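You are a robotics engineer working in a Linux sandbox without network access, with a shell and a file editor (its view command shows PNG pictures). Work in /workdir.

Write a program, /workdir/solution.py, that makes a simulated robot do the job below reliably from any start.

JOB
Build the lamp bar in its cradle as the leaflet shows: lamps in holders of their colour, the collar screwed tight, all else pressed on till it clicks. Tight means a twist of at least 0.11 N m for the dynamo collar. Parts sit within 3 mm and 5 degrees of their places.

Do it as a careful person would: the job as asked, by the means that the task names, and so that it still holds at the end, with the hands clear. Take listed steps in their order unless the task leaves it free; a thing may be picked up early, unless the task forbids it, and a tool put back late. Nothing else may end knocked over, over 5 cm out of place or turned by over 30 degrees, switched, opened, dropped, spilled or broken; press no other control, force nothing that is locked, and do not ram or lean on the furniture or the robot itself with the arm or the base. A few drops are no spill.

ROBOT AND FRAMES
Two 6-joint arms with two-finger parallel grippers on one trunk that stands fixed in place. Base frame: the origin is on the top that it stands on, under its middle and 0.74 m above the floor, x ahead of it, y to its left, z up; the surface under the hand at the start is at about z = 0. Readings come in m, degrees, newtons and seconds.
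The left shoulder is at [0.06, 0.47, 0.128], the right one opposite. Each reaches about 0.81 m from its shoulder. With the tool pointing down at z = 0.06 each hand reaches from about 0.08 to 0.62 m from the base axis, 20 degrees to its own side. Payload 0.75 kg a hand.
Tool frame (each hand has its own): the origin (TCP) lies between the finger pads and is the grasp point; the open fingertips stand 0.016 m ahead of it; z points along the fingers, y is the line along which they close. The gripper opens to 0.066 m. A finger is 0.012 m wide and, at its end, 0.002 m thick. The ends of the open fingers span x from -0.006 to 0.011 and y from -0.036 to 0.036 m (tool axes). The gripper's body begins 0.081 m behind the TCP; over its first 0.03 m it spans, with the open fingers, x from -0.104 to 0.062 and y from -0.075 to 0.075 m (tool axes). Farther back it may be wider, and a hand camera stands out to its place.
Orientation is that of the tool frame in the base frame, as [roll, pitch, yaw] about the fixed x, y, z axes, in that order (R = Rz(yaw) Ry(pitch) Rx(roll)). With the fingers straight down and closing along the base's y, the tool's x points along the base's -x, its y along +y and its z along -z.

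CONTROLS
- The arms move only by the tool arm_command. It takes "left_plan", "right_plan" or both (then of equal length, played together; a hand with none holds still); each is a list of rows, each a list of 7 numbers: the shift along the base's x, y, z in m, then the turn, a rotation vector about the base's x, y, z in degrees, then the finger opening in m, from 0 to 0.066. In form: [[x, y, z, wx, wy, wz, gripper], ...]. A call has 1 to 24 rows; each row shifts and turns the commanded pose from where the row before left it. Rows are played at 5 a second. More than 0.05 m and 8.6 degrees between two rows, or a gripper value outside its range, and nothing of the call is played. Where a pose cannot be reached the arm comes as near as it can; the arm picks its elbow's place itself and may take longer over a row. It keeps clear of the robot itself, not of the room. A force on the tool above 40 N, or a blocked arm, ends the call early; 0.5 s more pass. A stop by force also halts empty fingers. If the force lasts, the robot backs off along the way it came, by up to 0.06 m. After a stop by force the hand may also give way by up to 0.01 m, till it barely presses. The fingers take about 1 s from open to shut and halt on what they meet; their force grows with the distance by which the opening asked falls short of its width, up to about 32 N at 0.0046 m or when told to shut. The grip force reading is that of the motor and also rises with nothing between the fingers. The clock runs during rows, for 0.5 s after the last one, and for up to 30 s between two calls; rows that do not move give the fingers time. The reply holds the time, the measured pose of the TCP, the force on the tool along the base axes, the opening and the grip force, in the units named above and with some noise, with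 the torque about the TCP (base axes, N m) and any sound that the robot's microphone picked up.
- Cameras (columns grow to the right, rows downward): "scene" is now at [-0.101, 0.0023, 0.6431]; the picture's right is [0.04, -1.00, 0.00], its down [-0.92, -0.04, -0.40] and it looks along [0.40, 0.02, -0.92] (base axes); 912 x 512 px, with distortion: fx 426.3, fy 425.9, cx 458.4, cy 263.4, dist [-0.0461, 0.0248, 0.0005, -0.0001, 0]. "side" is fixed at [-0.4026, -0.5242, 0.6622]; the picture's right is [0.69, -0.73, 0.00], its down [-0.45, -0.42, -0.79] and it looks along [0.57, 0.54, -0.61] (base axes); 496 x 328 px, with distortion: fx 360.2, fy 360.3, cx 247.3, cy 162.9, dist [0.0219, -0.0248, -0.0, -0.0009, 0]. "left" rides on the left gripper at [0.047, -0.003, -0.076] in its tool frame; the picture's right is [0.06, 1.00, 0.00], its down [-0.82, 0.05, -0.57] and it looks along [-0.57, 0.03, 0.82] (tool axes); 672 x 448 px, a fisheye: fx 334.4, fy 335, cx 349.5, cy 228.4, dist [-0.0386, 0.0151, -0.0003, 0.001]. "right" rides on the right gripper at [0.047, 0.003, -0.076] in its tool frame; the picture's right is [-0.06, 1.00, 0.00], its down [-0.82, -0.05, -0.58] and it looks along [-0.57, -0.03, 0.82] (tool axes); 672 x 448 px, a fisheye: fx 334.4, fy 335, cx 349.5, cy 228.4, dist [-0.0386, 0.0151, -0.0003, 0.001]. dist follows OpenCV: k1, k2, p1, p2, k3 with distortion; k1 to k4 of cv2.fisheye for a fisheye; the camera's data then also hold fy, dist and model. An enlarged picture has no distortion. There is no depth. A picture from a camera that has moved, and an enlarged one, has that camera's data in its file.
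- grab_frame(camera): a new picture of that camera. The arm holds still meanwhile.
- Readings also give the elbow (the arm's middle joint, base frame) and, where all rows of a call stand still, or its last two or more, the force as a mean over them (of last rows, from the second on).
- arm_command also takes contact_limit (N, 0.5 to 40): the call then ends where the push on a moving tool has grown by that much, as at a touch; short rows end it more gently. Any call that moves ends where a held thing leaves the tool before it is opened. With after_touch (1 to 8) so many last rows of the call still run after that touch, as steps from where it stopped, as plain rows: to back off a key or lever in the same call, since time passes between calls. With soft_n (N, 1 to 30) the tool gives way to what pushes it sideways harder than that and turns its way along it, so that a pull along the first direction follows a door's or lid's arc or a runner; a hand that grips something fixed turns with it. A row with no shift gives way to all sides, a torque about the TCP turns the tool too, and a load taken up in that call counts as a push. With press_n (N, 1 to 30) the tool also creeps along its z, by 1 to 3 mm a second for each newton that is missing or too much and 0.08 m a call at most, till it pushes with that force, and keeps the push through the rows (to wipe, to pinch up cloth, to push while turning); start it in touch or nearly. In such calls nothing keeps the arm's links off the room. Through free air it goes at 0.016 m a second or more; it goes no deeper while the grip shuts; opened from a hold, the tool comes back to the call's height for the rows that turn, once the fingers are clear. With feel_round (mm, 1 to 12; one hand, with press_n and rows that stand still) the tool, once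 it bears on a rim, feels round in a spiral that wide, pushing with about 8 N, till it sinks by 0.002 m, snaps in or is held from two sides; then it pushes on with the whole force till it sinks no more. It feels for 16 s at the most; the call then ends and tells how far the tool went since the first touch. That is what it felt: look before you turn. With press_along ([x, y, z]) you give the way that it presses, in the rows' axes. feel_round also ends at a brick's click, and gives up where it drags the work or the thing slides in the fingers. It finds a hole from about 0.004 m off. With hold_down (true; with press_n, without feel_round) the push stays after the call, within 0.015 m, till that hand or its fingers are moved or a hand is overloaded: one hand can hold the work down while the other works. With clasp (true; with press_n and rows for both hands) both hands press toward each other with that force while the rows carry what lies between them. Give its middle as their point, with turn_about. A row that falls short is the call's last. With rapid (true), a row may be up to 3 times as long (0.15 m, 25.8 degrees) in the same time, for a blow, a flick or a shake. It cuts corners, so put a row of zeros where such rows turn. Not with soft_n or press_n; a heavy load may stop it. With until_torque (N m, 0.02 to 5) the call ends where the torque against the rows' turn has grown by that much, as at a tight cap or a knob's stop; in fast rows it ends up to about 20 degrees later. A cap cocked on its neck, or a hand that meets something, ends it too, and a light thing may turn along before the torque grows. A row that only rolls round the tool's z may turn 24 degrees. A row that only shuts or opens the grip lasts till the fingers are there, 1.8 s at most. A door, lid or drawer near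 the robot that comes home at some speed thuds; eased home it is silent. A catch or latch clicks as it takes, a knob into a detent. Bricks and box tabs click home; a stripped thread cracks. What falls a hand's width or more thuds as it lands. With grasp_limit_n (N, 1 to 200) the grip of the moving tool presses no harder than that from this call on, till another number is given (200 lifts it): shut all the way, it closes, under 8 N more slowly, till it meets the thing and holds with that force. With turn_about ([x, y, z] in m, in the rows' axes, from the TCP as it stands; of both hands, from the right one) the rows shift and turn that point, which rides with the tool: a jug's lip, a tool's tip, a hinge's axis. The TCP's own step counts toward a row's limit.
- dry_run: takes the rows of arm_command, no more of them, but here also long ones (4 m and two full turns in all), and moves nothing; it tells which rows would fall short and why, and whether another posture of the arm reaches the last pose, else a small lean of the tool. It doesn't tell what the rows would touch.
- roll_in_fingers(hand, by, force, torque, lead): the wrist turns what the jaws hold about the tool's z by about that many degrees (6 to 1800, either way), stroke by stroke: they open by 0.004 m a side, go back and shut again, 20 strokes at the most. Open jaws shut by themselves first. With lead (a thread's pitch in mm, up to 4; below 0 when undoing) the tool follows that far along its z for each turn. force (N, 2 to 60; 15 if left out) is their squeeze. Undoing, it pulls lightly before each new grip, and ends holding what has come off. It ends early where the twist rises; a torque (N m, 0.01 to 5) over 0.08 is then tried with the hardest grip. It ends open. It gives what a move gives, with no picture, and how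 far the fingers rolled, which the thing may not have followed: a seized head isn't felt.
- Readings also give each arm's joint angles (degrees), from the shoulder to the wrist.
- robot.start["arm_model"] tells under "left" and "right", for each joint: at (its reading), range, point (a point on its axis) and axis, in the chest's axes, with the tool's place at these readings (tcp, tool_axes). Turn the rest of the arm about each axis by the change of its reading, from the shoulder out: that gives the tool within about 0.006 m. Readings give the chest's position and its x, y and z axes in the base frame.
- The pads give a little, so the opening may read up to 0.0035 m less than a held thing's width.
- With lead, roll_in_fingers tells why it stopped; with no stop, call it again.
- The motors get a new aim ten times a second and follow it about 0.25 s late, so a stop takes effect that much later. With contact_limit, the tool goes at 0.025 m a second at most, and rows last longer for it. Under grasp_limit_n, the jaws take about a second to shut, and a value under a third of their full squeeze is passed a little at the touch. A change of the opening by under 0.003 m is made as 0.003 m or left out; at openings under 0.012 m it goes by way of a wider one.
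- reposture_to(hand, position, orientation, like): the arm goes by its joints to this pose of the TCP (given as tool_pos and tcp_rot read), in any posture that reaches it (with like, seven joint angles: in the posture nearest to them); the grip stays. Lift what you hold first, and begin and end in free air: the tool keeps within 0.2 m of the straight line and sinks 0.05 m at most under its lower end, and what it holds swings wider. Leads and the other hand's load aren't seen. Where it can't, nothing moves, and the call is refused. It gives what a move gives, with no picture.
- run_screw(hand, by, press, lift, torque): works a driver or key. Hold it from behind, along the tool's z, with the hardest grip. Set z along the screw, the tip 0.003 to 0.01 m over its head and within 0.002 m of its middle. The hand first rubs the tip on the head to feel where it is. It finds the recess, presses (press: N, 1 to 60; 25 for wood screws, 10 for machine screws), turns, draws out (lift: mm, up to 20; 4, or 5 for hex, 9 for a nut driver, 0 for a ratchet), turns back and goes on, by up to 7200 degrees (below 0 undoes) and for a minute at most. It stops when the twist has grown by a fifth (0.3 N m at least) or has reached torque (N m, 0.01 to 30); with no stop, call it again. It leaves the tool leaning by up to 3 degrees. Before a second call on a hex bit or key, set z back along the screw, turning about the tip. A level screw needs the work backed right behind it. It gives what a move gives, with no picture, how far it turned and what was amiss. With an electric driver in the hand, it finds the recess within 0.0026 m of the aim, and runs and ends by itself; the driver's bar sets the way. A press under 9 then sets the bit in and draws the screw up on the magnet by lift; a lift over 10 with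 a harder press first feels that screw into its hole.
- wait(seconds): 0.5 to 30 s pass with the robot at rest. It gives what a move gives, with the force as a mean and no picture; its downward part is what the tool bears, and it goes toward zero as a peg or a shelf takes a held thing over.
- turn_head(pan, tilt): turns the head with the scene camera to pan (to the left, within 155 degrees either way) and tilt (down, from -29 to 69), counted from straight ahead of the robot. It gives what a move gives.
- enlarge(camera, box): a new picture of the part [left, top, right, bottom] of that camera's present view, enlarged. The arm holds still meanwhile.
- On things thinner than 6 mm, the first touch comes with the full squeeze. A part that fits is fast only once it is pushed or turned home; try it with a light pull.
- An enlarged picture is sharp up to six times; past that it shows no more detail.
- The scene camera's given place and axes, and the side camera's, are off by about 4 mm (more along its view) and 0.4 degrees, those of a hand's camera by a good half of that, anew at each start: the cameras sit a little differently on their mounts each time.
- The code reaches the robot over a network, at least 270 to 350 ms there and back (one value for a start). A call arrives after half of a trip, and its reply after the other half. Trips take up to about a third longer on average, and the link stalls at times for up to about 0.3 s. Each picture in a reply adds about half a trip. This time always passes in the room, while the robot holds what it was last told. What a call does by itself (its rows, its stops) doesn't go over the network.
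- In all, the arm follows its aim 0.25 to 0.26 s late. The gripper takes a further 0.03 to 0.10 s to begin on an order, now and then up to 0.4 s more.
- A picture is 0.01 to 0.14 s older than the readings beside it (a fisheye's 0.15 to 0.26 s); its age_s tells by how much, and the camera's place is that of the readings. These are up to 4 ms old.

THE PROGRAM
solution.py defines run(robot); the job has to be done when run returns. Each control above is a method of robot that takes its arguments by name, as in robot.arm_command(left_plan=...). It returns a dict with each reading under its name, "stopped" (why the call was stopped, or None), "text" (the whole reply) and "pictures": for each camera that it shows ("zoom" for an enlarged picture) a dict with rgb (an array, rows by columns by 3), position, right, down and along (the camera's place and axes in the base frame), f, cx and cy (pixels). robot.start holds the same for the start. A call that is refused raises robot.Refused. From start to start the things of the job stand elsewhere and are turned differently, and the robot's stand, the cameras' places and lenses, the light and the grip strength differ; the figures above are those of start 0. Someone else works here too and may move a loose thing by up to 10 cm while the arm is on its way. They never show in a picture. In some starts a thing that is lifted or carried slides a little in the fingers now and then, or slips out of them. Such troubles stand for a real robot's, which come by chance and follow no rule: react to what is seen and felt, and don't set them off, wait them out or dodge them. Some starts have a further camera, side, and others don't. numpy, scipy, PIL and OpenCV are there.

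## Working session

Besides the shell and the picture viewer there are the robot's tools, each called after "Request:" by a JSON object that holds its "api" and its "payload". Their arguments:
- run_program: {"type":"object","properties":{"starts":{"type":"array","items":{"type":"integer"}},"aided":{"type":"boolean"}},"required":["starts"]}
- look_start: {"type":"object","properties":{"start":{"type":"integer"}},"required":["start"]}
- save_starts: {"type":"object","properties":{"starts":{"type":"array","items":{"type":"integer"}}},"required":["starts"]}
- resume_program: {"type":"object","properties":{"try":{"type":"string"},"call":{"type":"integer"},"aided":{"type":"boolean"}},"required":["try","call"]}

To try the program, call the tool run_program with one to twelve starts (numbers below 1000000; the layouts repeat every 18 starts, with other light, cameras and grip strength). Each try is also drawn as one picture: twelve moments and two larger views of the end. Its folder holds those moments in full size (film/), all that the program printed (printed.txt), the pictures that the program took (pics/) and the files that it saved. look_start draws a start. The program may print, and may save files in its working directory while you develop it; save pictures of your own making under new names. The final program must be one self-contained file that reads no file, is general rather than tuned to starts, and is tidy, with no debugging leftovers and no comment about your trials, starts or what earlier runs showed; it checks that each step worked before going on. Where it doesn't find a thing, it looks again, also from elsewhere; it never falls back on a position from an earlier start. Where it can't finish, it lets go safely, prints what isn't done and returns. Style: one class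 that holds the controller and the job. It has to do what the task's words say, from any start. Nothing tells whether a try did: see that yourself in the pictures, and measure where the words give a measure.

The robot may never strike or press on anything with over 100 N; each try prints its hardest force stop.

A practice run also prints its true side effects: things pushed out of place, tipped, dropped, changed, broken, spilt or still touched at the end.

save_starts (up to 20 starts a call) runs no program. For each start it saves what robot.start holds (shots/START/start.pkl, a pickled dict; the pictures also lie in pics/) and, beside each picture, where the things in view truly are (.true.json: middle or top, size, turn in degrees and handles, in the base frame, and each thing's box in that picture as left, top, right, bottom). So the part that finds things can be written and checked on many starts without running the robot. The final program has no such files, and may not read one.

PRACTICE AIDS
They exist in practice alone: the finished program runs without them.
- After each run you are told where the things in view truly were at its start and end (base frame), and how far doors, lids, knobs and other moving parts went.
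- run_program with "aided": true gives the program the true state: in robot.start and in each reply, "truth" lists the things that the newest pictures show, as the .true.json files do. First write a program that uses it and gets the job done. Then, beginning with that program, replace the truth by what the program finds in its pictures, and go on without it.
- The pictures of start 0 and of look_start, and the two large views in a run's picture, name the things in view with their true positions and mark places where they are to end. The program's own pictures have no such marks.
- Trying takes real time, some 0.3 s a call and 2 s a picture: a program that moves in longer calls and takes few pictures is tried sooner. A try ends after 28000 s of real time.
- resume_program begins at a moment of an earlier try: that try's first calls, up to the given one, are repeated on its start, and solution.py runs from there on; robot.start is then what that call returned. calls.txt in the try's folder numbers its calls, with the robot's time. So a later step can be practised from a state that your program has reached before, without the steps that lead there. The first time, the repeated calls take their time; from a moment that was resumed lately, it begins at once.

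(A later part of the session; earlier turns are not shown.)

```bash
cd /workdir/dev; cat p5_seeing.py
```

```text
    # ------------------------------------------------------------ looking

    def camera_error(self, camera):
        """What turns a camera's pose as it is read into its true one."""
        if camera == "scene":
            return self.scene_error
        read = self.read_pose(camera) @ self.mount[camera]
        return self.tool(camera) @ self.mount[camera] @ nudge(self.errors[camera][12:]) @ inverse(read)

    def camera_now(self, camera):
        """The camera, with its wide view, as it stands now."""
        wide = self.wide[camera]
        if camera in SIDE:
            wide.read = self.read_pose(camera) @ self.mount[camera]
        wide.pose = self.camera_error(camera) @ wide.read
        return wide

    def look(self, camera, target=None, width=0.2, held=False):
        """A new picture; with a target, which may be held, an enlarged one of about that width around it."""
        if target is None:
            picture = self.call("grab_frame", camera=camera)["pictures"][camera]
            self.wide[camera] = camera_of(picture)
        else:
            wide = self.camera_now(camera)
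            share = np.clip(width / norm(target - wide.pose[:3, 3]) * wide.focal[0] / wide.size[0], 1 / 6, 0.9)
            corner = np.clip(pixels(wide, target) - share * wide.size / 2, 0, wide.size * (1 - share))
            box = [int(value) for value in (*corner, *(corner + share * wide.size))]
            picture = self.call("enlarge", camera=camera, box=box)["pictures"]["zoom"]
        view = make_view(picture)
        view.camera, view.pose = camera, self.camera_error(camera) @ view.read
        distance = view.pose[2, 3] / max(-view.pose[2, 2], 0.5) if target is None else norm(target - view.pose[:3, 3])
        self.mask_robot(view, distance if held else np.inf)
        if camera not in self.table_hue:
            self.table_hue[camera] = self.learn_table_hue(view)
        view.grain = view.focal[0] / distance * MM
        view.slack = 2 * MM * (view.pose[:3, 2] if target is None else unit(target - view.pose[:3, 3]))
        view.maps = colour_maps(view, self.table_hue[camera])
        view.soft = cv2.convertScaleAbs(cv2.GaussianBlur(view.smooth, (0, 0), 0.3 * view.grain))
        if view.grain > 5:
            view.blur = view.grain / 5
            view.smooth = cv2.GaussianBlur(view.smooth, (0, 0), 0.6 * view.blur)
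        return view

    def mask_robot(self, view, within):
        """Marks what is hidden by as much of the robot as is within a distance from the camera."""
        for hand in SIDE:
            tool, margin = self.tool(hand), 0.012 if view.camera == hand else 0.002
            pieces = [carry(tool, piece_points(piece, 5 * MM))
                      for piece in hand_pieces(self.reply[hand + "_gripper_width"])[5 if view.camera == hand else 0:]]
            if view.camera != hand:
                elbow, wrist, _ = arm_links(hand, self.joints(hand) + self.errors[hand][:6])
                ball = 0.035 * np.vstack([circle(8), EZ, -EZ])
                pieces += [np.vstack([start + ball, elbow + ball]) for start in (SHOULDER[hand], wrist)]
            for points in pieces:
                cover(view.free, view, points[norm(points - view.pose[:3, 3]) < within], margin * view.focal[0])
        for thing, pose in self.robot_body():
            hide(view.free, view, thing, pose, within=within)

    def without_held(self, view):
        """A copy of a view in which what the held part hides is marked, too."""
        view = SimpleNamespace(**{**vars(view), "free": view.free.copy()})
        if self.held:
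            hide(view.free, view, PARTS[self.held.kind], self.held_pose(), 3 * view.grain)
        return view

    @staticmethod
    def robot_body():
        return [(TRUNK, np.eye(4))] + [(ARM_FOOT, frame(SHOULDER[hand] * [1, 1, 0])) for hand in SIDE]

    def learn_table_hue(self, view):
        spots = pixels(view, floor_grid(0.01)[15:-15, 20:-20])
        tones = lookup(log_colours(cv2.blur(view.rgb, (3, 3))), spots)[lookup(view.free, spots) > 0.99]
        hue = self.table_hue.get("scene", np.median(tones[:, :2], 0))
        for reach in 0.14, 0.1, 0.08, 0.08:
            hue = np.median(np.vstack([hue, tones[norm(tones[:, :2] - hue) < reach, :2]]), 0)
        return hue

    # ------------------------------------------------------------ the workplace

    def find_bar(self, view):
        """The bar's pose, roughly, from the row of its coloured holders."""
        grid = floor_grid(2 * MM) + HOLDER_Z * MM * EZ
        spots = pixels(view, grid)
        plan = {name: cv2.blur(lookup(colour_map(view, name) * view.free, spots), (5, 5))
                for name in ("red", "green", "yellow", "pale")}
        options = []
        for heading in np.arange(-45, 46) * DEG:
            score = sum(np.roll(plan[colour], np.int32(np.round([y * np.sin(heading) / 2, -y * np.cos(heading) / 2])),
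                                (0, 1)) for y, colour in HOLDERS + [(0, "pale")])
            score = cv2.blur(score, (3, 3))
            options.append((score.max(), heading, *grid.reshape(-1, 3)[score.argmax(), :2]))
        score, heading, x, y = max(options)
        if score < 3:
            raise Trouble("the bar is not to be seen")
        return frame((x, y, 0), heading * EZ)

    def find_racks(self, view):
        """The racks' poses, roughly, from the dark wood beside the cradle."""
        grid = floor_grid(4 * MM) + 6 * MM * EZ
        wood = colour_map(view, "wood") * view.free
        cover(wood, view, carry(self.furniture["bar"], FURNITURE["bar"].hull), 2)
        patch = np.stack(np.meshgrid(*[np.arange(-40, 41) * 4 * MM] * 2, [3 * MM], indexing="ij"), -1)[:, :, 0]
        for name in "lamp rack", "plug rack":
            plan, options = lookup(wood, pixels(view, grid)), []
            for heading in np.arange(-90, 90, 3) * DEG:
                gap = FURNITURE[name].solids[0].gap(carry(turned(EZ, -heading), patch))
                score = cv2.filter2D(plan, -1, np.float32((gap < 0) - 0.5 * (gap > 0) * (gap < 0.012)))
                options.append((score.max(), heading, *grid.reshape(-1, 3)[score.argmax(), :2]))
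            _, heading, x, y = max(options)
            self.furniture[name] = frame((x, y, 0), heading * EZ)
            cover(wood, view, carry(self.furniture[name], FURNITURE[name].hull), 1)

    def find_leaflet(self, view):
        """The leaflet's pose from where its foot ends the table's hue."""
        def poses(steps):
            return self.furniture["bar"] @ frame(0.25 * EX) @ flat_steps(steps) @ LEAFLET_LEAN

        def merit(steps):
            shows = [lookup(table, pixels(view, carry(poses(steps), points))).mean(-1)
                     for points in (border * [1, 1 + 2 * reach, 1] - reach * 0.42 * EZ for reach in (0.01, 0.03))]
            hidden = lookup(table, pixels(view, carry(poses(steps), border * [1, 0.98, 1] + 0.004 * EZ)))
            return np.mean(shows, 0) - hidden.mean(-1)

        table = colour_map(view, "table")
        border = np.vstack([np.linspace(-0.21 * EY, 0.21 * EY, 30)]
                           + [np.linspace(0 * EZ, 0.1 * EZ, 12) + side * 0.21 * EY for side in (1, -1)])
        self.leaflet = poses(best_guess(merit, (0.02, 0.02, 4 * DEG), first=3000)[0])

    def fit_furniture(self, views, with_camera):
        """Lays the outlines of the racks, and with the camera's own error also the bar's, on the pictures."""
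        names, camera = list(FURNITURE), self.camera_now("scene").pose

        def sightings(numbers):
            error = moved(camera, numbers[:6]) @ inverse(camera)
            return [(view, inverse(error @ view.pose) @ self.furniture[name] @ flat_steps(steps), FURNITURE[name])
                    for view in views for name, steps in zip(names, numbers[6:].reshape(-1, 3))]

        spread = np.array([4 * MM, 4 * MM, 7 * MM] + [0.4 * DEG] * 3 + [10 * MM, 10 * MM, 3 * DEG] * 3)
        spread[:9] *= 1 if with_camera else 1e-4
        numbers = fit_edges(sightings, spread, (12, 9, 6, 4, 3, 2))[0]
        for name, steps in zip(names, numbers[6:].reshape(-1, 3)):
            self.furniture[name] = self.furniture[name] @ flat_steps(steps)
        self.scene_error = moved(camera, numbers[:6]) @ inverse(camera) @ self.scene_error

    def map_workplace(self):
        """Finds the racks and the leaflet; at first also the bar, and calibrates the head's camera on them."""
        view, first = self.look("scene"), not self.furniture
        if first:
            self.furniture["bar"] = self.find_bar(view)
        self.find_racks(view)
        self.fit_furniture([self.look("scene", (self.furniture["bar"] @ [x, y, 0, 1])[:3], 0.36)
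                            for x in (0.0, 0.13) for y in (0.16, -0.12)], with_camera=first)
        view.pose = self.camera_now("scene").pose
        self.find_leaflet(view)

    # ------------------------------------------------------------ calibrating the arms

    def locate_camera(self, hand):
        """Measures a hand camera's true pose on the furniture, and with it learns the arm's errors anew."""
        view, joints = self.look(hand), self.joints(hand)
        for part in self.loose:
            hide(view.free, view, PARTS[part.kind], part.pose, 2)
        doubt = np.array([6 * MM] * 3 + [2.5 * DEG] * 3) / (1 + len(self.fixes[hand])) ** 0.7
        bar = self.furniture["bar"]
        rough = best_guess(lambda steps: likeness(view, SOCKETS, view.pose @ inverse(view.pose @ nudge(steps)) @ bar),
                           doubt, first=2000)[0]

        def sightings(steps):
            return [(view, inverse(view.pose @ nudge(steps)) @ pose, FURNITURE[name])
                    for name, pose in self.furniture.items()]

        steps, information, share = fit_edges(sightings, 3 * doubt, (8, 6, 4, 3, 2, 2), rough)
        self.trace("camera", steps / ([MM] * 3 + [DEG] * 3), share)
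        if share < 0.3:
            return
        scatter = np.linalg.inv(information) + np.diag([0.25 * MM] * 3 + [0.06 * DEG] * 3) ** 2
        slack = inverse(tool_pose(hand, joints)) @ self.read_pose(hand)
        self.fixes[hand].append((joints, slack, view.pose @ nudge(steps), np.linalg.cholesky(np.linalg.inv(scatter)).T))
        self.learn_errors(hand)

    def learn_errors(self, hand):
        joints, slack, seen, weights = map(np.array, zip(*self.fixes[hand]))

        def misses(scaled):
            errors = scaled * self.ARM_SPREAD
            camera = self.true_pose(hand, joints, errors) @ slack @ self.mount[hand] @ nudge(errors[12:])
            return np.append(weights @ difference(np.eye(4), inverse(seen) @ camera)[..., None], scaled)

        fit = least_squares(misses, self.errors[hand] / self.ARM_SPREAD, loss="soft_l1", f_scale=2.5)
        self.errors[hand] = fit.x * self.ARM_SPREAD

    def calibrate_arm(self, hand):
        """Looks at the furniture from postures that differ in every joint."""
        side = -SIDE[hand]
        for x, y, z, heading, lean, roll in CALIBRATION_POSES:
            place = (self.furniture["bar"] @ [x, side * y, z, 1])[:3]
            tool = leaning(place, bearing(SHOULDER[hand] - place) + side * heading * DEG, lean * DEG, side * roll * DEG)
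            joints = self.postures(hand, tool)[0]
            if joint_room(joints) > 2 * DEG and self.clearance(hand, joints[None], 0.066, self.surroundings()) > 0.02:
                with suppress(Trouble):
                    self.travel(hand, joints)
                    self.locate_camera(hand)
        self.park(hand)
        if len(self.fixes[hand]) < 4:
            raise Trouble(f"the {hand} arm could not be calibrated")

    # ------------------------------------------------------------ finding the parts

    def fixtures(self):
        return [(FURNITURE[name], pose) for name, pose in self.furniture.items()]

    def supports(self):
        """What a loose part may lie on, besides the table."""
        return self.fixtures() + [(PARTS[part.kind], part.pose) for part in self.fitted]

    def come_to_rest(self, thing, pose, eye):
        """Slides a pose along the line of sight till the thing rests on the table or on another support."""
        sight = unit(eye - middle_of(thing, pose))
        poses = shifted(pose, np.outer(np.arange(-0.025, 0.045, 0.5 * MM), sight))
        points = carry(poses, thing.cloud)
        clear = (self.gaps(points, self.supports()).min(1) > -1.2 * MM) & (points[..., 2].min(1) > -0.25 * MM)
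        return poses[np.argmax(clear)] if clear.any() else pose

    def may_lean(self, thing, pose):
        """Whether a thing lies so near to an edge of a support that it may be propped up on it."""
        feet = (carry(pose, thing.cloud) * [1, 1, 0])[::3, None] + 4 * MM * circle(6)
        heights = np.arange(3, 30, 3) * MM
        solid = self.gaps(feet.reshape(-1, 1, 3) + heights[:, None] * EZ, self.supports()) < 0
        return bool(np.ptp(solid.sum(1)) > 0)

    def rest_doubts(self, kind, pose, shift, turn):
        """The ways in which a resting part's pose may be off."""
        axis, leans = pose[:3, 2], self.may_lean(PARTS[kind], pose)
        if abs(axis[2]) > 0.7:
            slanted = leans or bool(abs(axis[2]) < 0.95)
            turns = [turn * axis] * (kind in FITTING_TURNS) + [7 * DEG * EX, 7 * DEG * EY] * slanted
        else:
            roll = 45 * DEG * (kind == "dynamo") + 18 * DEG * (kind == "blinker" and leans)
            turns = [turn * EZ, (9 if leans else 0.3) * DEG * unit(np.cross(EZ, axis)), roll * axis]
        return doubts(np.diag([shift, shift, shift * (0.8 if leans else 0.4)]), [way for way in turns if way.any()])

    def refit(self, view, kind, pose, shift, tries):
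        """A resting part's pose, near a given one, as a view shows it, and its merit."""
        for _ in range(1 + self.may_lean(PARTS[kind], pose)):
            pose, merit = locate([view], PARTS[kind], pose, self.rest_doubts(kind, pose, shift, 8 * DEG), tries)
        return pose, merit

    def match(self, view, spot, kind, propped=False):
        """The pose and merit of a kind of part that best explains what shows near a spot.

        The part is taken to rest as it would on a level, or else to be propped up at any slant.
        """
        thing, eye = PARTS[kind], view.pose[:3, 3]
        if propped:
            slants = self.chance.random((24, 3)) * [360, 60 if kind == "propeller" else 180, 360]
            starts = [(*slant, -0.15) for slant in slants]
            ways = doubts((4 * MM + 0.2 * thing.radius) * np.eye(3)[:2], 20 * DEG * np.eye(3))
        else:
            starts = [(90 * k, *rest) for rest in RESTS[kind] for k in range(4 if rest[0] % 180 else 1)]
            ways = doubts(5 * MM * np.eye(3)[:2], [30 * DEG * EZ])
        options = []
        for heading, tilt, roll, odds in starts:
            rest = turned(EZ, heading * DEG) @ turned(EY, tilt * DEG) @ turned(EZ, roll * DEG) @ frame(-thing.middle)
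            height = BOARD_Z * MM if propped else -carry(rest, thing.hull)[:, 2].min()
            posed = varied(thing, shifted(rest, spot + (eye - spot) * (height - spot[2]) / (eye[2] - spot[2])), ways)
            steps, merit = best_guess(lambda steps: likeness(view, thing, posed(steps)), np.ones(len(ways)), 150, 3)
            options.append((merit + odds, odds, posed(steps)))
        options.sort(key=lambda option: -option[0])
        results = []
        for merit, odds, pose in options[:8 if propped else 4]:
            if merit > options[0][0] - 0.2:
                pose, merit = self.refit(view, kind, self.come_to_rest(thing, pose, eye), 1.5 * MM, 300)
                pose = self.come_to_rest(thing, pose, eye)
                results.append((pose, merit + odds - (propped and not self.may_lean(thing, pose))))
        return max(results, key=lambda result: result[1])

    def unexplained(self, view):
        """For each colour, where it shows on the table though nothing known is there."""
        open_ = np.zeros_like(view.free)
        edge = 0.96 * np.linspace(TABLE, np.roll(TABLE, 1, 0), 20).reshape(-1, 3)
        cover(open_, view, carry(self.furniture["bar"], edge), value=1)
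        open_ *= view.free
        cover(open_, view, carry(self.leaflet, LEAFLET.hull), 2 * view.grain)
        hide(open_, view, SOCKETS, self.furniture["bar"], 2.5 * view.grain)
        for part in self.loose + self.fitted:
            hide(open_, view, PARTS[part.kind], part.pose, 2.5 * view.grain)
        off_board = np.ones_like(open_)
        cover(off_board, view, carry(self.furniture["bar"], BOARD.rims[:, :3]), 3 * view.grain)
        masks = {colour: np.uint8(colour_map(view, colour) * open_ > 0.5) for colour in KINDS_BY_COLOUR}
        masks["grey"] &= (off_board > 0) | (colour_map(view, "white") > 0.8)
        return masks

    def survey(self, camera="scene", least=1.15, fallen=True):
        """Brings the list of loose parts up to date: drops those that are gone and identifies new ones.

        With fallen, a part that is missing is also looked for at any slant.
        """
        view = self.look(camera)
        self.loose = [part for part in self.loose if not self.is_gone(view, part)]
        closeups, tried = [], np.ones(view.free.shape, np.uint8)
        for _ in range(32):
            masks = self.unexplained(view)
            wanted = [colour for colour, kinds in KINDS_BY_COLOUR.items() if any(map(self.still_needed, kinds))]
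            depths = {colour: cv2.distanceTransform(masks[colour] * tried, cv2.DIST_L2, 3) for colour in wanted}
            colour = max(depths, key=lambda name: depths[name].max(), default=None)
            if not colour or depths[colour].max() < max(3.5 * view.grain, 1.5):
                break
            row, column = np.unravel_index(depths[colour].argmax(), tried.shape)
            labels = cv2.connectedComponents(masks[colour])[1]
            blob = np.argwhere(labels == labels[row, column])[:, ::-1]
            near = blob[norm(blob - [column, row]) < 18 * view.grain]
            merit, pose, kind = 0, None, None
            for propped, other in product([False, True], filter(self.still_needed, KINDS_BY_COLOUR[colour])):
                if other == "propeller" and np.ptp(blob, axis=0).max() < (40 if propped else 70) * view.grain:
                    continue
                if propped and not (fallen and merit < 1.4 and self.is_missing(other)):
                    continue
                spot = on_level(view, (blob if other == "propeller" else near).mean(0), 0.012)
                radius = 0.085 if other == "propeller" else 0.04
                found = self.match(self.closeup(camera, closeups, spot, radius), spot, other, propped)
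                if found[1] > merit:
                    (pose, merit), kind = found, other
            cv2.circle(tried, (int(column), int(row)), int(6 * view.grain), 0, -1)
            kind and self.trace("found", self.closeup(camera, closeups, pose[:3, 3] * [1, 1, 0] + 0.012 * EZ, 0), kind, pose, pose, merit, pose[:3, 3] / MM)
            if merit > least:
                self.loose.append(Part(kind, pose, merit, likeness(view, PARTS[kind], pose)))
            else:
                tried[tuple((blob if np.ptp(blob, axis=0).max() > 170 * view.grain else near).T[::-1])] = 0
        for kind in KIT:
            ranked = sorted(self.loose_parts(kind), key=lambda part: part.failures * 0.2 - part.merit)
            self.loose = [part for part in self.loose if part not in ranked[self.still_needed(kind):]]

    def look_in_seat(self, kind, seat):
        """The pose and merit of the part that best explains what stands in a seat, at whatever height."""
        view = self.look("scene", seat[:3, 3] + 0.025 * EZ)
        ways = doubts([0.6 * MM * EX, 0.6 * MM * EY, 3 * MM * EZ], [3 * DEG * EX, 3 * DEG * EY])
        heights = np.arange(1, STAGES[kind][0 if kind == "collar" else -1], 5) * MM
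        pose, merit = max((locate([view], PARTS[kind], shifted(seat, height * EZ), ways) for height in heights),
                          key=lambda found: found[1])
        self.trace("inseat", view, kind, pose, seat, merit)
        return pose, merit

    def survey_from_seat(self, kind, seat):
        """A survey that also finds a part that stands loose in a seat or lies across it."""
        self.loose = [part for part in self.loose if part.kind != kind or part.off(seat) > 12 * MM]
        pose, merit = self.look_in_seat(kind, seat)
        if merit > EMPTY_SEAT[kind]:
            self.loose.append(Part(kind, pose, merit, shows=0))
        self.survey()
        if self.is_missing(kind):
            pose, merit = self.match(self.look("scene", seat[:3, 3]), seat[:3, 3] + 5 * MM * EZ, kind)
            if merit > 1.45:
                self.loose.append(Part(kind, pose, merit))

    def built_up(self, parts):
        """The board with parts on it as one thing, in the bar's frame."""
        return shape(BOARD, *FITTINGS, *[placed(solid, (inverse(self.furniture["bar"]) @ part.pose)[:3, 3])
                                         for part in parts for solid in PARTS[part.kind].solids])

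    def board_is_level(self):
        """Whether the board lies in its cradle as it should, rather than caught on the rim or elsewhere."""
        bar, thing = self.furniture["bar"], self.built_up(self.fitted)
        views = [self.without_held(self.look("scene", self.seat(y, 30)[:3, 3], 0.26)) for y in (100, -100)]
        for view in views:
            view.slack = np.zeros(3)
        ways = doubts([0.4 * MM * EX, 0.6 * MM * EY], [DEG * bar[:3, 1], 0.1 * DEG * EZ])
        shares = [lay_on_edges(views, thing, bar @ pose, ways, (4, 3, 2, 2))[1] for pose in BOARD_POSES]
        self.trace("board", np.array(shares) * 100)
        return shares[0] > 0.22 and max(shares) < 1.15 * shares[0] + 0.02

    def loose_parts(self, kind):
        return [part for part in self.loose if part.kind == kind]

    def still_needed(self, kind):
        return KIT[kind] - sum(part.kind == kind for part in self.fitted)

    def is_missing(self, kind):
        return len(self.loose_parts(kind)) < self.still_needed(kind)

    def closeup(self, camera, closeups, spot, radius):
        """An enlarged picture that takes in a spot; one of those given, if it does."""
        for view in closeups:
            if lookup(np.ones_like(view.free), pixels(view, spot + radius * circle(8))).min() > 0.99:
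                return view
        del closeups[:-2]
        closeups.append(self.look(camera, spot, max(0.26 if camera == "scene" else 0, 3.8 * radius)))
        return closeups[-1]

    @staticmethod
    def is_gone(view, part):
        thing = PARTS[part.kind]
        in_view = lookup(view.free, pixels(view, carry(part.pose, thing.cloud))).mean() > 0.8
        return in_view and likeness(view, thing, part.pose) < part.shows - 0.2

    def search(self, kind):
        """Looks for a kind of part: again from the head, and then with the hands from all over the table."""
        for hand in SIDE:
            self.park(hand)
        self.survey()
        for (x, y), hand in product(LOOKOUTS, SIDE):
            if self.loose_parts(kind):
                return
            place = np.array([x, -SIDE[hand] * y, 0.2])
            with suppress(Trouble):
                tool = leaning(place, bearing(SHOULDER[hand] - place), -12 * DEG, 0)
                self.travel(hand, self.posture(hand, tool, self.PARKED))
                self.survey(hand, 1.05)
            self.park(hand)
        if not self.loose_parts(kind):
            self.survey(least=0.9)
        if not self.loose_parts(kind):
            raise Trouble(f"no {kind} is to be found")
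```

```bash
cd /workdir/dev; cat p4_control.py; cat fake.py
```

```text
# ---------------------------------------------------------------- the controller and the job

# Where a hand looks from to calibrate its arm: a place beside the bar (for the left hand), then in degrees
# the heading that it leans toward (counted from its shoulder's), how far it leans, and its roll.
CALIBRATION_POSES = [(0.0, 0.14, 0.15, 0, 10, 0), (0.0, -0.06, 0.11, 0, 40, 0), (0.02, 0.08, 0.11, 70, 40, 20),
                     (0.06, 0.04, 0.12, 30, 20, 150), (0.07, 0.14, 0.11, -70, 40, -10),
                     (0.06, 0.18, 0.20, -20, 35, -150), (0.08, 0.15, 0.12, 140, 20, -70)]
# Where the left hand looks from in search of a part; the right one does so from across.
LOOKOUTS = [(0.2, 0.1), (0.3, 0.33), (0.08, 0.2), (0.4, 0.1), (0.45, 0.4), (-0.03, 0.17)]
HOVER, ARM_MARGIN = 0.035, 0.028
# The collar: the torque asked (N m), its thread's pitch (mm) and its thread's length (degrees).
COLLAR_TORQUE, COLLAR_PITCH, COLLAR_THREAD = 0.19, 2, 1080


class Trouble(Exception):
    """A step did not work out."""


@dataclass(eq=False)
class Part:
    """A part as last seen: how well it was recognised, how well its colours show, and how often it gave trouble."""
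    kind: str
    pose: np.ndarray
    merit: float = 1.5
    shows: float = 0.6
    failures: int = 0

    def off(self, seat):
        return norm(self.pose[:2, 3] - seat[:2, 3])

    def stands_in(self, seat):
        return self.off(seat) < 5 * MM and self.pose[2, 2] > 0.9


class LampBarBuilder:
    PARKED, TUCKED = np.array([[5, -15, 95, 0, 90, 0], [5, -20, 125, 0, 75, 0]]) * DEG
    # Expected errors of an arm: its joints' zeros, its foot's pose and its camera's pose on the hand.
    ARM_SPREAD = np.array([2 * DEG] * 6 + [6 * MM, 6 * MM, 3 * MM] + [0.5 * DEG] * 3
                          + [2.2 * MM, 2.2 * MM, 3.5 * MM] + [0.25 * DEG] * 3)

    def __init__(self, robot):
        self.robot, self.reply = robot, robot.start
        self.wide = {name: camera_of(robot.start["pictures"][name]) for name in ("scene", *SIDE)}
        self.mount = {hand: inverse(self.read_pose(hand)) @ self.wide[hand].read for hand in SIDE}
        self.aim = {hand: self.joints(hand) - joint_give(self.joints(hand))[0] for hand in SIDE}
        self.opening, self.strain = dict.fromkeys(SIDE, FULLY_OPEN), dict.fromkeys(SIDE, 0)
        self.errors = {hand: np.zeros(18) for hand in SIDE}
        self.fixes = {hand: [] for hand in SIDE}
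        self.scene_error, self.table_hue = np.eye(4), {}
        self.furniture, self.leaflet = {}, None
        self.loose, self.fitted, self.held = [], [], None
        # For each place along the bar: the clicks heard there that no fitted part accounts for.
        self.clicks, self.station = Counter(), 0
        self.chance, self.restlessness = np.random.default_rng(0), 0

    # ------------------------------------------------------------ moving

    def call(self, control, **arguments):
        try:
            reply = getattr(self.robot, control)(**arguments)
        except self.robot.Refused as refusal:
            raise Trouble(f"{control} was refused: {refusal}") from refusal
        heard = reply["text"].partition("heard:")[2].split("\n")[0]
        self.clicks[self.station] += heard.count("snap") - heard.count("pop")
        if "left_tool_pos" in reply:
            self.reply = reply
        return reply

    def joints(self, hand):
        return np.delete(self.reply[hand + "_joint angles"], 2) * DEG

    def read_pose(self, hand):
        turn = Rotation.from_euler("xyz", self.reply[hand + "_tcp_rot"], degrees=True)
        return frame(self.reply[hand + "_tool_pos"], turn.as_rotvec())

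    @staticmethod
    def foot(hand, errors):
        return frame(SHOULDER[hand]) @ nudge(errors[6:12]) @ frame(-SHOULDER[hand])

    def true_pose(self, hand, joints, errors=None):
        """Where the tool truly is at these joint readings."""
        errors = self.errors[hand] if errors is None else errors
        return self.foot(hand, errors) @ tool_pose(hand, joints + errors[:6])

    def postures(self, hand, tool):
        """The joint readings (... x 2 x 6) at which the tool truly has these poses."""
        return solve_arm(hand, inverse(self.foot(hand, self.errors[hand])) @ tool) - self.errors[hand][:6]

    def posture(self, hand, tool, like=None):
        """Of the postures for a tool pose, the one nearest to the given or the present one."""
        like = self.joints(hand) if like is None else like
        options = self.postures(hand, tool)
        if np.isnan(options).any():
            raise Trouble("a pose is out of reach")
        options = like + (options - like + np.pi) % (2 * np.pi) - np.pi
        return options[np.argmin(norm(options - like))]

    def tool(self, hand):
        """Where the tool truly is now."""
        joints = self.joints(hand)
        return self.true_pose(hand, joints) @ inverse(tool_pose(hand, joints)) @ self.read_pose(hand)

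    def fell_short(self):
        return "out of reach" in self.reply["text"]

    def felt_strain(self, hand):
        """How far the motors' aim lies beyond the arm's place, going by the load on the tool."""
        joints, load = self.joints(hand), np.append(self.reply[hand + "_force"], self.reply[hand + "_wrist_torque"])
        levers = difference(tool_pose(hand, joints), tool_pose(hand, joints + 1e-4 * np.eye(6))) / 1e-4
        return -levers @ load / STIFFNESS

    def play(self, hand, rows):
        rows = np.reshape(rows, (-1, 6))
        plan = np.column_stack([rows[:, :3], rows[:, 3:] / DEG, np.full(len(rows), self.opening[hand])]).tolist()
        for first in range(0, len(plan), 24):
            if self.call("arm_command", **{hand + "_plan": plan[first:first + 24]})["stopped"] or self.fell_short():
                break
        return self.reply["stopped"]

    def drive(self, hand, aims, pace=1.0):
        """Takes the motors' aim through joint angles; rows cannot lead through a straight wrist, so that is skipped."""
        aims = [self.aim[hand], *aims]
        fine = np.vstack([np.linspace(a, b, 40, endpoint=False) for a, b in zip(aims, aims[1:])] + aims[-1:])
        self.aim[hand] = aims[-1]
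        bent = np.union1d(np.flatnonzero(abs(fine[:, 4]) > 7 * DEG), [0, len(fine) - 1])
        start = 0
        for before, after in zip(bent, bent[1:]):
            if fine[before, 4] * fine[after, 4] < 0:
                if self.glide(hand, fine[start:before + 1], pace):
                    return self.reply["stopped"]
                start = after if self.reposture(hand, fine[after]) else before
                if self.reply["stopped"]:
                    return self.reply["stopped"]
        return self.glide(hand, fine[start:], pace)

    def reposture(self, hand, joints):
        """Has the arm go to a posture by its joints; tells whether it agreed to."""
        pose, like = tool_pose(hand, joints), np.insert(joints / DEG, 2, 0).tolist()
        angles = Rotation.from_matrix(pose[:3, :3]).as_euler("xyz", degrees=True).tolist()
        with suppress(Trouble):
            self.call("reposture_to", hand=hand, position=pose[:3, 3].tolist(), orientation=angles, like=like)
            return True
        return False

    def glide(self, hand, path, pace):
        """Plays a dense path of joint angles in rows that use the given share of what a row may do."""
        path = np.vstack([path[0], path])
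        poses = tool_pose(hand, path)
        steps = difference(poses[:-1], poses[1:])
        effort = np.max([norm(steps[:, :3]) / 0.042, norm(steps[:, 3:]) / (7.8 * DEG),
                         abs(np.diff(path, axis=0)).max(1) / (10 * DEG)], 0) + 1e-9
        effort = np.append(0, np.cumsum(effort))
        marks = np.linspace(0, effort[-1], int(effort[-1] / pace) + 2)
        poses = tool_pose(hand, np.stack([np.interp(marks, effort, column) for column in path.T], -1))
        return self.play(hand, np.vstack([difference(poses[:-1], poses[1:]), np.zeros((int(2 * pace), 6))]))

    def follow(self, hand, postures, pace=1.0, strain=0):
        """Moves through postures, leading each joint by its sag, its friction and at the end a strain.

        Without strain the arm is taken to be free, so its place at the end tells anew where the aim lies.
        """
        before = self.joints(hand)
        sag, stick = joint_give(before)
        lead, aims = np.clip(self.aim[hand] - self.strain[hand] - (before - sag), -stick, stick), []
        for joints, share in zip(postures, np.arange(1, len(postures) + 1) / len(postures)):
            sag, stick = joint_give(joints)
            lead = np.clip(lead + 6 * (joints - before), -stick, stick)
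            aims.append(joints - sag + lead + share * strain + (1 - share) * self.strain[hand])
            before = joints
        stopped, self.strain[hand] = self.drive(hand, aims, pace), strain
        if stopped or not np.any(strain):
            off = self.joints(hand) - postures[-1]
            self.aim[hand] = self.aim[hand] - strain + off - 0.4 * np.clip(off, -0.25 * DEG, 0.25 * DEG)
            self.strain[hand] = 0
        elif self.fell_short():
            self.strain[hand] = self.felt_strain(hand)
            self.aim[hand] = self.joints(hand) - joint_give(self.joints(hand))[0] + self.strain[hand]
        return stopped

    def line(self, hand, goal, pace=0.6, strain=0):
        """Moves the tool straight to a pose."""
        start, joints = self.tool(hand), self.joints(hand)
        step, postures = difference(start, goal), [self.posture(hand, start)]
        count = int(max(norm(step[:3]) / 0.015, norm(step[3:]) / (8 * DEG))) + 1
        for share in np.arange(1, count + 1) / count:
            postures.append(self.posture(hand, moved(start, share * step), postures[-1]))
        return self.follow(hand, np.array(postures[1:]) + joints - postures[0], pace, strain)

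    def miss(self, hand, goal, point=np.zeros(3)):
        """From where a point of the tool is to where it should be."""
        return (carry(goal, point[None]) - carry(self.tool(hand), point[None]))[0]

    def grip(self, hand, opening):
        self.opening[hand] = float(np.clip(opening, 0, FULLY_OPEN))
        self.play(hand, np.zeros(6))
        return self.reply[hand + "_gripper_width"]

    # ------------------------------------------------------------ keeping clear

    def surroundings(self, without=None):
        """Everything that stands about, as (shape, pose)."""
        return (self.fixtures() + [(LEAFLET, self.leaflet)]
                + [(PARTS[part.kind], part.pose) for part in self.loose + self.fitted if part is not without]
                + self.robot_body())

    def gaps(self, points, things):
        """How far points are from the table, what borders it and the things, up to a few centimetres."""
        inside = carry(inverse(self.furniture["bar"]), points)
        aside = np.where(points[..., 2] < NEIGHBOUR_HEIGHT, abs(inside[..., 1]), inside[..., 1])
        gaps = np.min([points[..., 2], TABLE[0, 0] - inside[..., 0], TABLE[0, 1] + 0.01 - aside], 0)
        for thing, pose in things:
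            corners = carry(pose, thing.hull)
            low, high = corners.min(0) - 0.03, corners.max(0) + 0.03
            near = (points[..., 2] < high[2]) & (points[..., 0] > low[0]) & (points[..., 0] < high[0])
            near &= (points[..., 1] > low[1]) & (points[..., 1] < high[1])
            if near.any():
                gaps[near] = np.minimum(gaps[near], thing.gap((points[near] - pose[:3, 3]) @ pose[:3, :3]))
        return gaps

    def clearance(self, hand, postures, opening, things, load=None):
        """For each posture, the least room that the arm has to spare; its bulkier parts need more."""
        points = hand_points(round(opening, 3))
        needs = 9 * MM * ramp(-points[:, 2], 0, 0.08)
        if load is not None:
            points, needs = np.vstack([points, load]), np.append(needs, np.zeros(len(load)))
        joints = postures + self.errors[hand][:6]
        elbow, wrist, tool = arm_links(hand, joints)
        forearm = elbow[:, None] + (wrist - elbow)[:, None] * np.linspace(0, 1, 8)[:, None]
        arm = np.concatenate([carry(tool, points), forearm, upper_arm_corners(hand, joints)], 1)
        gaps = self.gaps(carry(self.foot(hand, self.errors[hand]), arm), things)
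        return (gaps - np.append(needs, np.full(10, ARM_MARGIN))).min(1)

    def back_room(self, hand, postures):
        """How much room the upper arm, which swings back as the hand rises, has to spare from the walls."""
        corners = upper_arm_corners(hand, np.nan_to_num(postures + self.errors[hand][:6]))
        return self.gaps(carry(self.foot(hand, self.errors[hand]), corners), []).min(-1) - ARM_MARGIN

    def route(self, hand, start, goal, opening, load=None):
        """Postures that lead from one to another with room to spare, or else barely clear; or None."""
        def raised(joints, rise):
            tool, postures = self.true_pose(hand, joints), [joints]
            for height in np.arange(0.02, rise + MM, 0.02):
                postures.append(self.posture(hand, shifted(tool, height * EZ), postures[-1]))
            return postures

        things, tightest, best = self.surroundings(), -3 * MM, None
        ends = self.clearance(hand, np.array([start, goal]), opening, things, load)
        if ends[1] < -0.01 or self.back_room(hand, goal) < -3 * MM:
            return None
        detours = [([], [0.5]), ([1, 2], [0.5]), (range(6), [0.5]), ([1, 2], [0, 1]), (range(1, 6), [0, 1])]
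        for home, (homeward, shares), rise in product([self.PARKED, self.TUCKED], detours, [0, 0.04, 0.08, 0.14, 0.2]):
            try:
                up, down = raised(start, rise), raised(goal, rise)[::-1]
            except Trouble:
                continue
            between = up[-1] + np.outer(shares, down[0] - up[-1])
            corners = up + list(np.where(np.isin(range(6), homeward), home, between)) + down
            path = np.vstack([np.linspace(a, b, int(abs(b - a).max() / (3 * DEG)) + 1, endpoint=False)
                              for a, b in zip(corners, corners[1:])] + [goal])
            over_table = self.clearance(hand, path, opening, [], load)
            if joint_room(path).min() < min(0, joint_room(start)) or over_table.min() < min(0, over_table[0]) - 3 * MM:
                continue
            away = norm(self.true_pose(hand, path)[:, None, :3, 3] - self.true_pose(hand, path[[0, -1]])[:, :3, 3])
            wanted = np.minimum(0.02, (ends - 2 * MM + 0.2 * away).min(1))
            room = self.clearance(hand, path, opening, things, load)
            if (room > wanted).all():
                return corners[1:]
            spare = (room - np.minimum(wanted, wanted / 4)).min()
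            if spare > tightest:
                tightest, best = spare, corners[1:]
        return best

    def travel(self, hand, goal):
        """Takes an arm to a posture by a clear way."""
        held = self.held
        load = carry(held.in_hand, PARTS[held.kind].cloud) if held and held.hand == hand else None
        width = max(self.opening[hand], self.reply[hand + "_gripper_width"])
        for _ in range(4):
            path = self.route(hand, self.joints(hand), goal, width, load)
            if path is None:
                raise Trouble("no clear way for the arm")
            if self.follow(hand, path):
                raise Trouble(self.reply["stopped"])
            off = difference(self.true_pose(hand, goal), self.tool(hand))
            if norm(off[:3]) < 0.015 and norm(off[3:]) < 4 * DEG and abs(self.joints(hand) - goal).max() < 25 * DEG:
                return
        raise Trouble("the arm does not get there")

    def park(self, hand):
        if abs(self.joints(hand) - self.PARKED).max() > 4 * DEG:
            self.travel(hand, self.PARKED)

from core import *
import core, glob, json, pickle, time
from base import grid
def pic(f):
    d=json.load(open(f[:-4]+'.json')); d['rgb']=cv2.imread(f)[...,::-1].copy(); return d
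def draw(v,thing,pose,im=None,col=(255,0,255),r=12):
    im=v.rgb.copy() if im is None else im
    P,_,_=outline(thing,(inverse(pose)@v.pose)[:3,3])
    for u in pixels(v,carry(pose,P)): cv2.circle(im,tuple(int(a*16) for a in np.clip(u,-9,2000)),r,col,-1,cv2.LINE_AA,4)
    return im
def truth(s):
    out={}
    for f in glob.glob(f'/workdir/shots/{s}/pics/*.true.json'):
        for t in json.load(open(f))['things']: out[tuple(t['centre'])]=t
    return list(out.values())
class Fake:
    def __init__(s,n):
        s.start=pickle.load(open(f'/workdir/shots/{n}/start.pkl','rb')); d=glob.glob(f'/workdir/runs/00[78]_start{n}')[0]
        s.wide=pic(d+'/pics/003_scene.png'); s.tiles=[pic(f) for f in sorted(glob.glob(d+'/pics/*zoom.png'))]; s.n=0
        q=LampBarBuilder.PARKED
        for h in SIDE:
            T=tool_pose(h,q); s.start[h+'_joint angles']=list(np.insert(q/DEG,2,0)); 
        s.park={}
        for h in SIDE:
            T=tool_pose(h,q); s.park.update({h+'_joint angles':list(np.insert(q/DEG,2,0)),h+'_tool_pos':T[:3,3],h+'_tcp_rot':Rotation.from_matrix(T[:3,:3]).as_euler('xyz',degrees=True),h+'_gripper_width':0.066})
    def grab_frame(s,camera): return dict(s.park,text='',pictures={camera:s.wide})
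    def enlarge(s,camera,box):
        s.n+=1; w=s.wide; K=np.array([[w['f'],0,w['cx']],[0,w['fy'],w['cy']],[0,0,1]])
        c=cv2.undistortPoints(np.float64(box).reshape(2,1,2),K,np.array(w['dist']))[:,0]; f=912/(c[1,0]-c[0,0]); m=c.mean(0)
        x,y=np.meshgrid((np.arange(912)-456)/f+m[0],(np.arange(514)-257)/f+m[1]); v=make_view(w)
        acc=lookup(np.float32(w['rgb']),project(v,np.stack([x,y,x*0+1],-1)))*1e-4; ws=x*0+1e-4
        for t in s.tiles:
            u=np.stack([x*t['f']+t['cx'],y*t['f']+t['cy']],-1); H,W=t['rgb'].shape[:2]
            k=np.clip(np.minimum(np.minimum(u[...,0],W-1-u[...,0]),np.minimum(u[...,1],H-1-u[...,1]))/30,0,1)
            if k.max()>0:
                im=np.float32(t['rgb']); z=cv2.GaussianBlur(im,(0,0),0.4*t['f']/f) if t['f']/f>1.3 else im
                z=lookup(z,u); ref=lookup(np.float32(w['rgb']),project(v,np.stack([x,y,x*0+1],-1)))
                acc+=z*k[...,None]*(ref[k>0].mean()/z[k>0].mean()); ws+=k
        p=dict(s.tiles[0],rgb=np.uint8(np.clip(acc/ws[...,None]+.5,0,255)),f=f,cx=456-m[0]*f,cy=257-m[1]*f)
        return dict(s.park,text='',pictures={'zoom':p})
```

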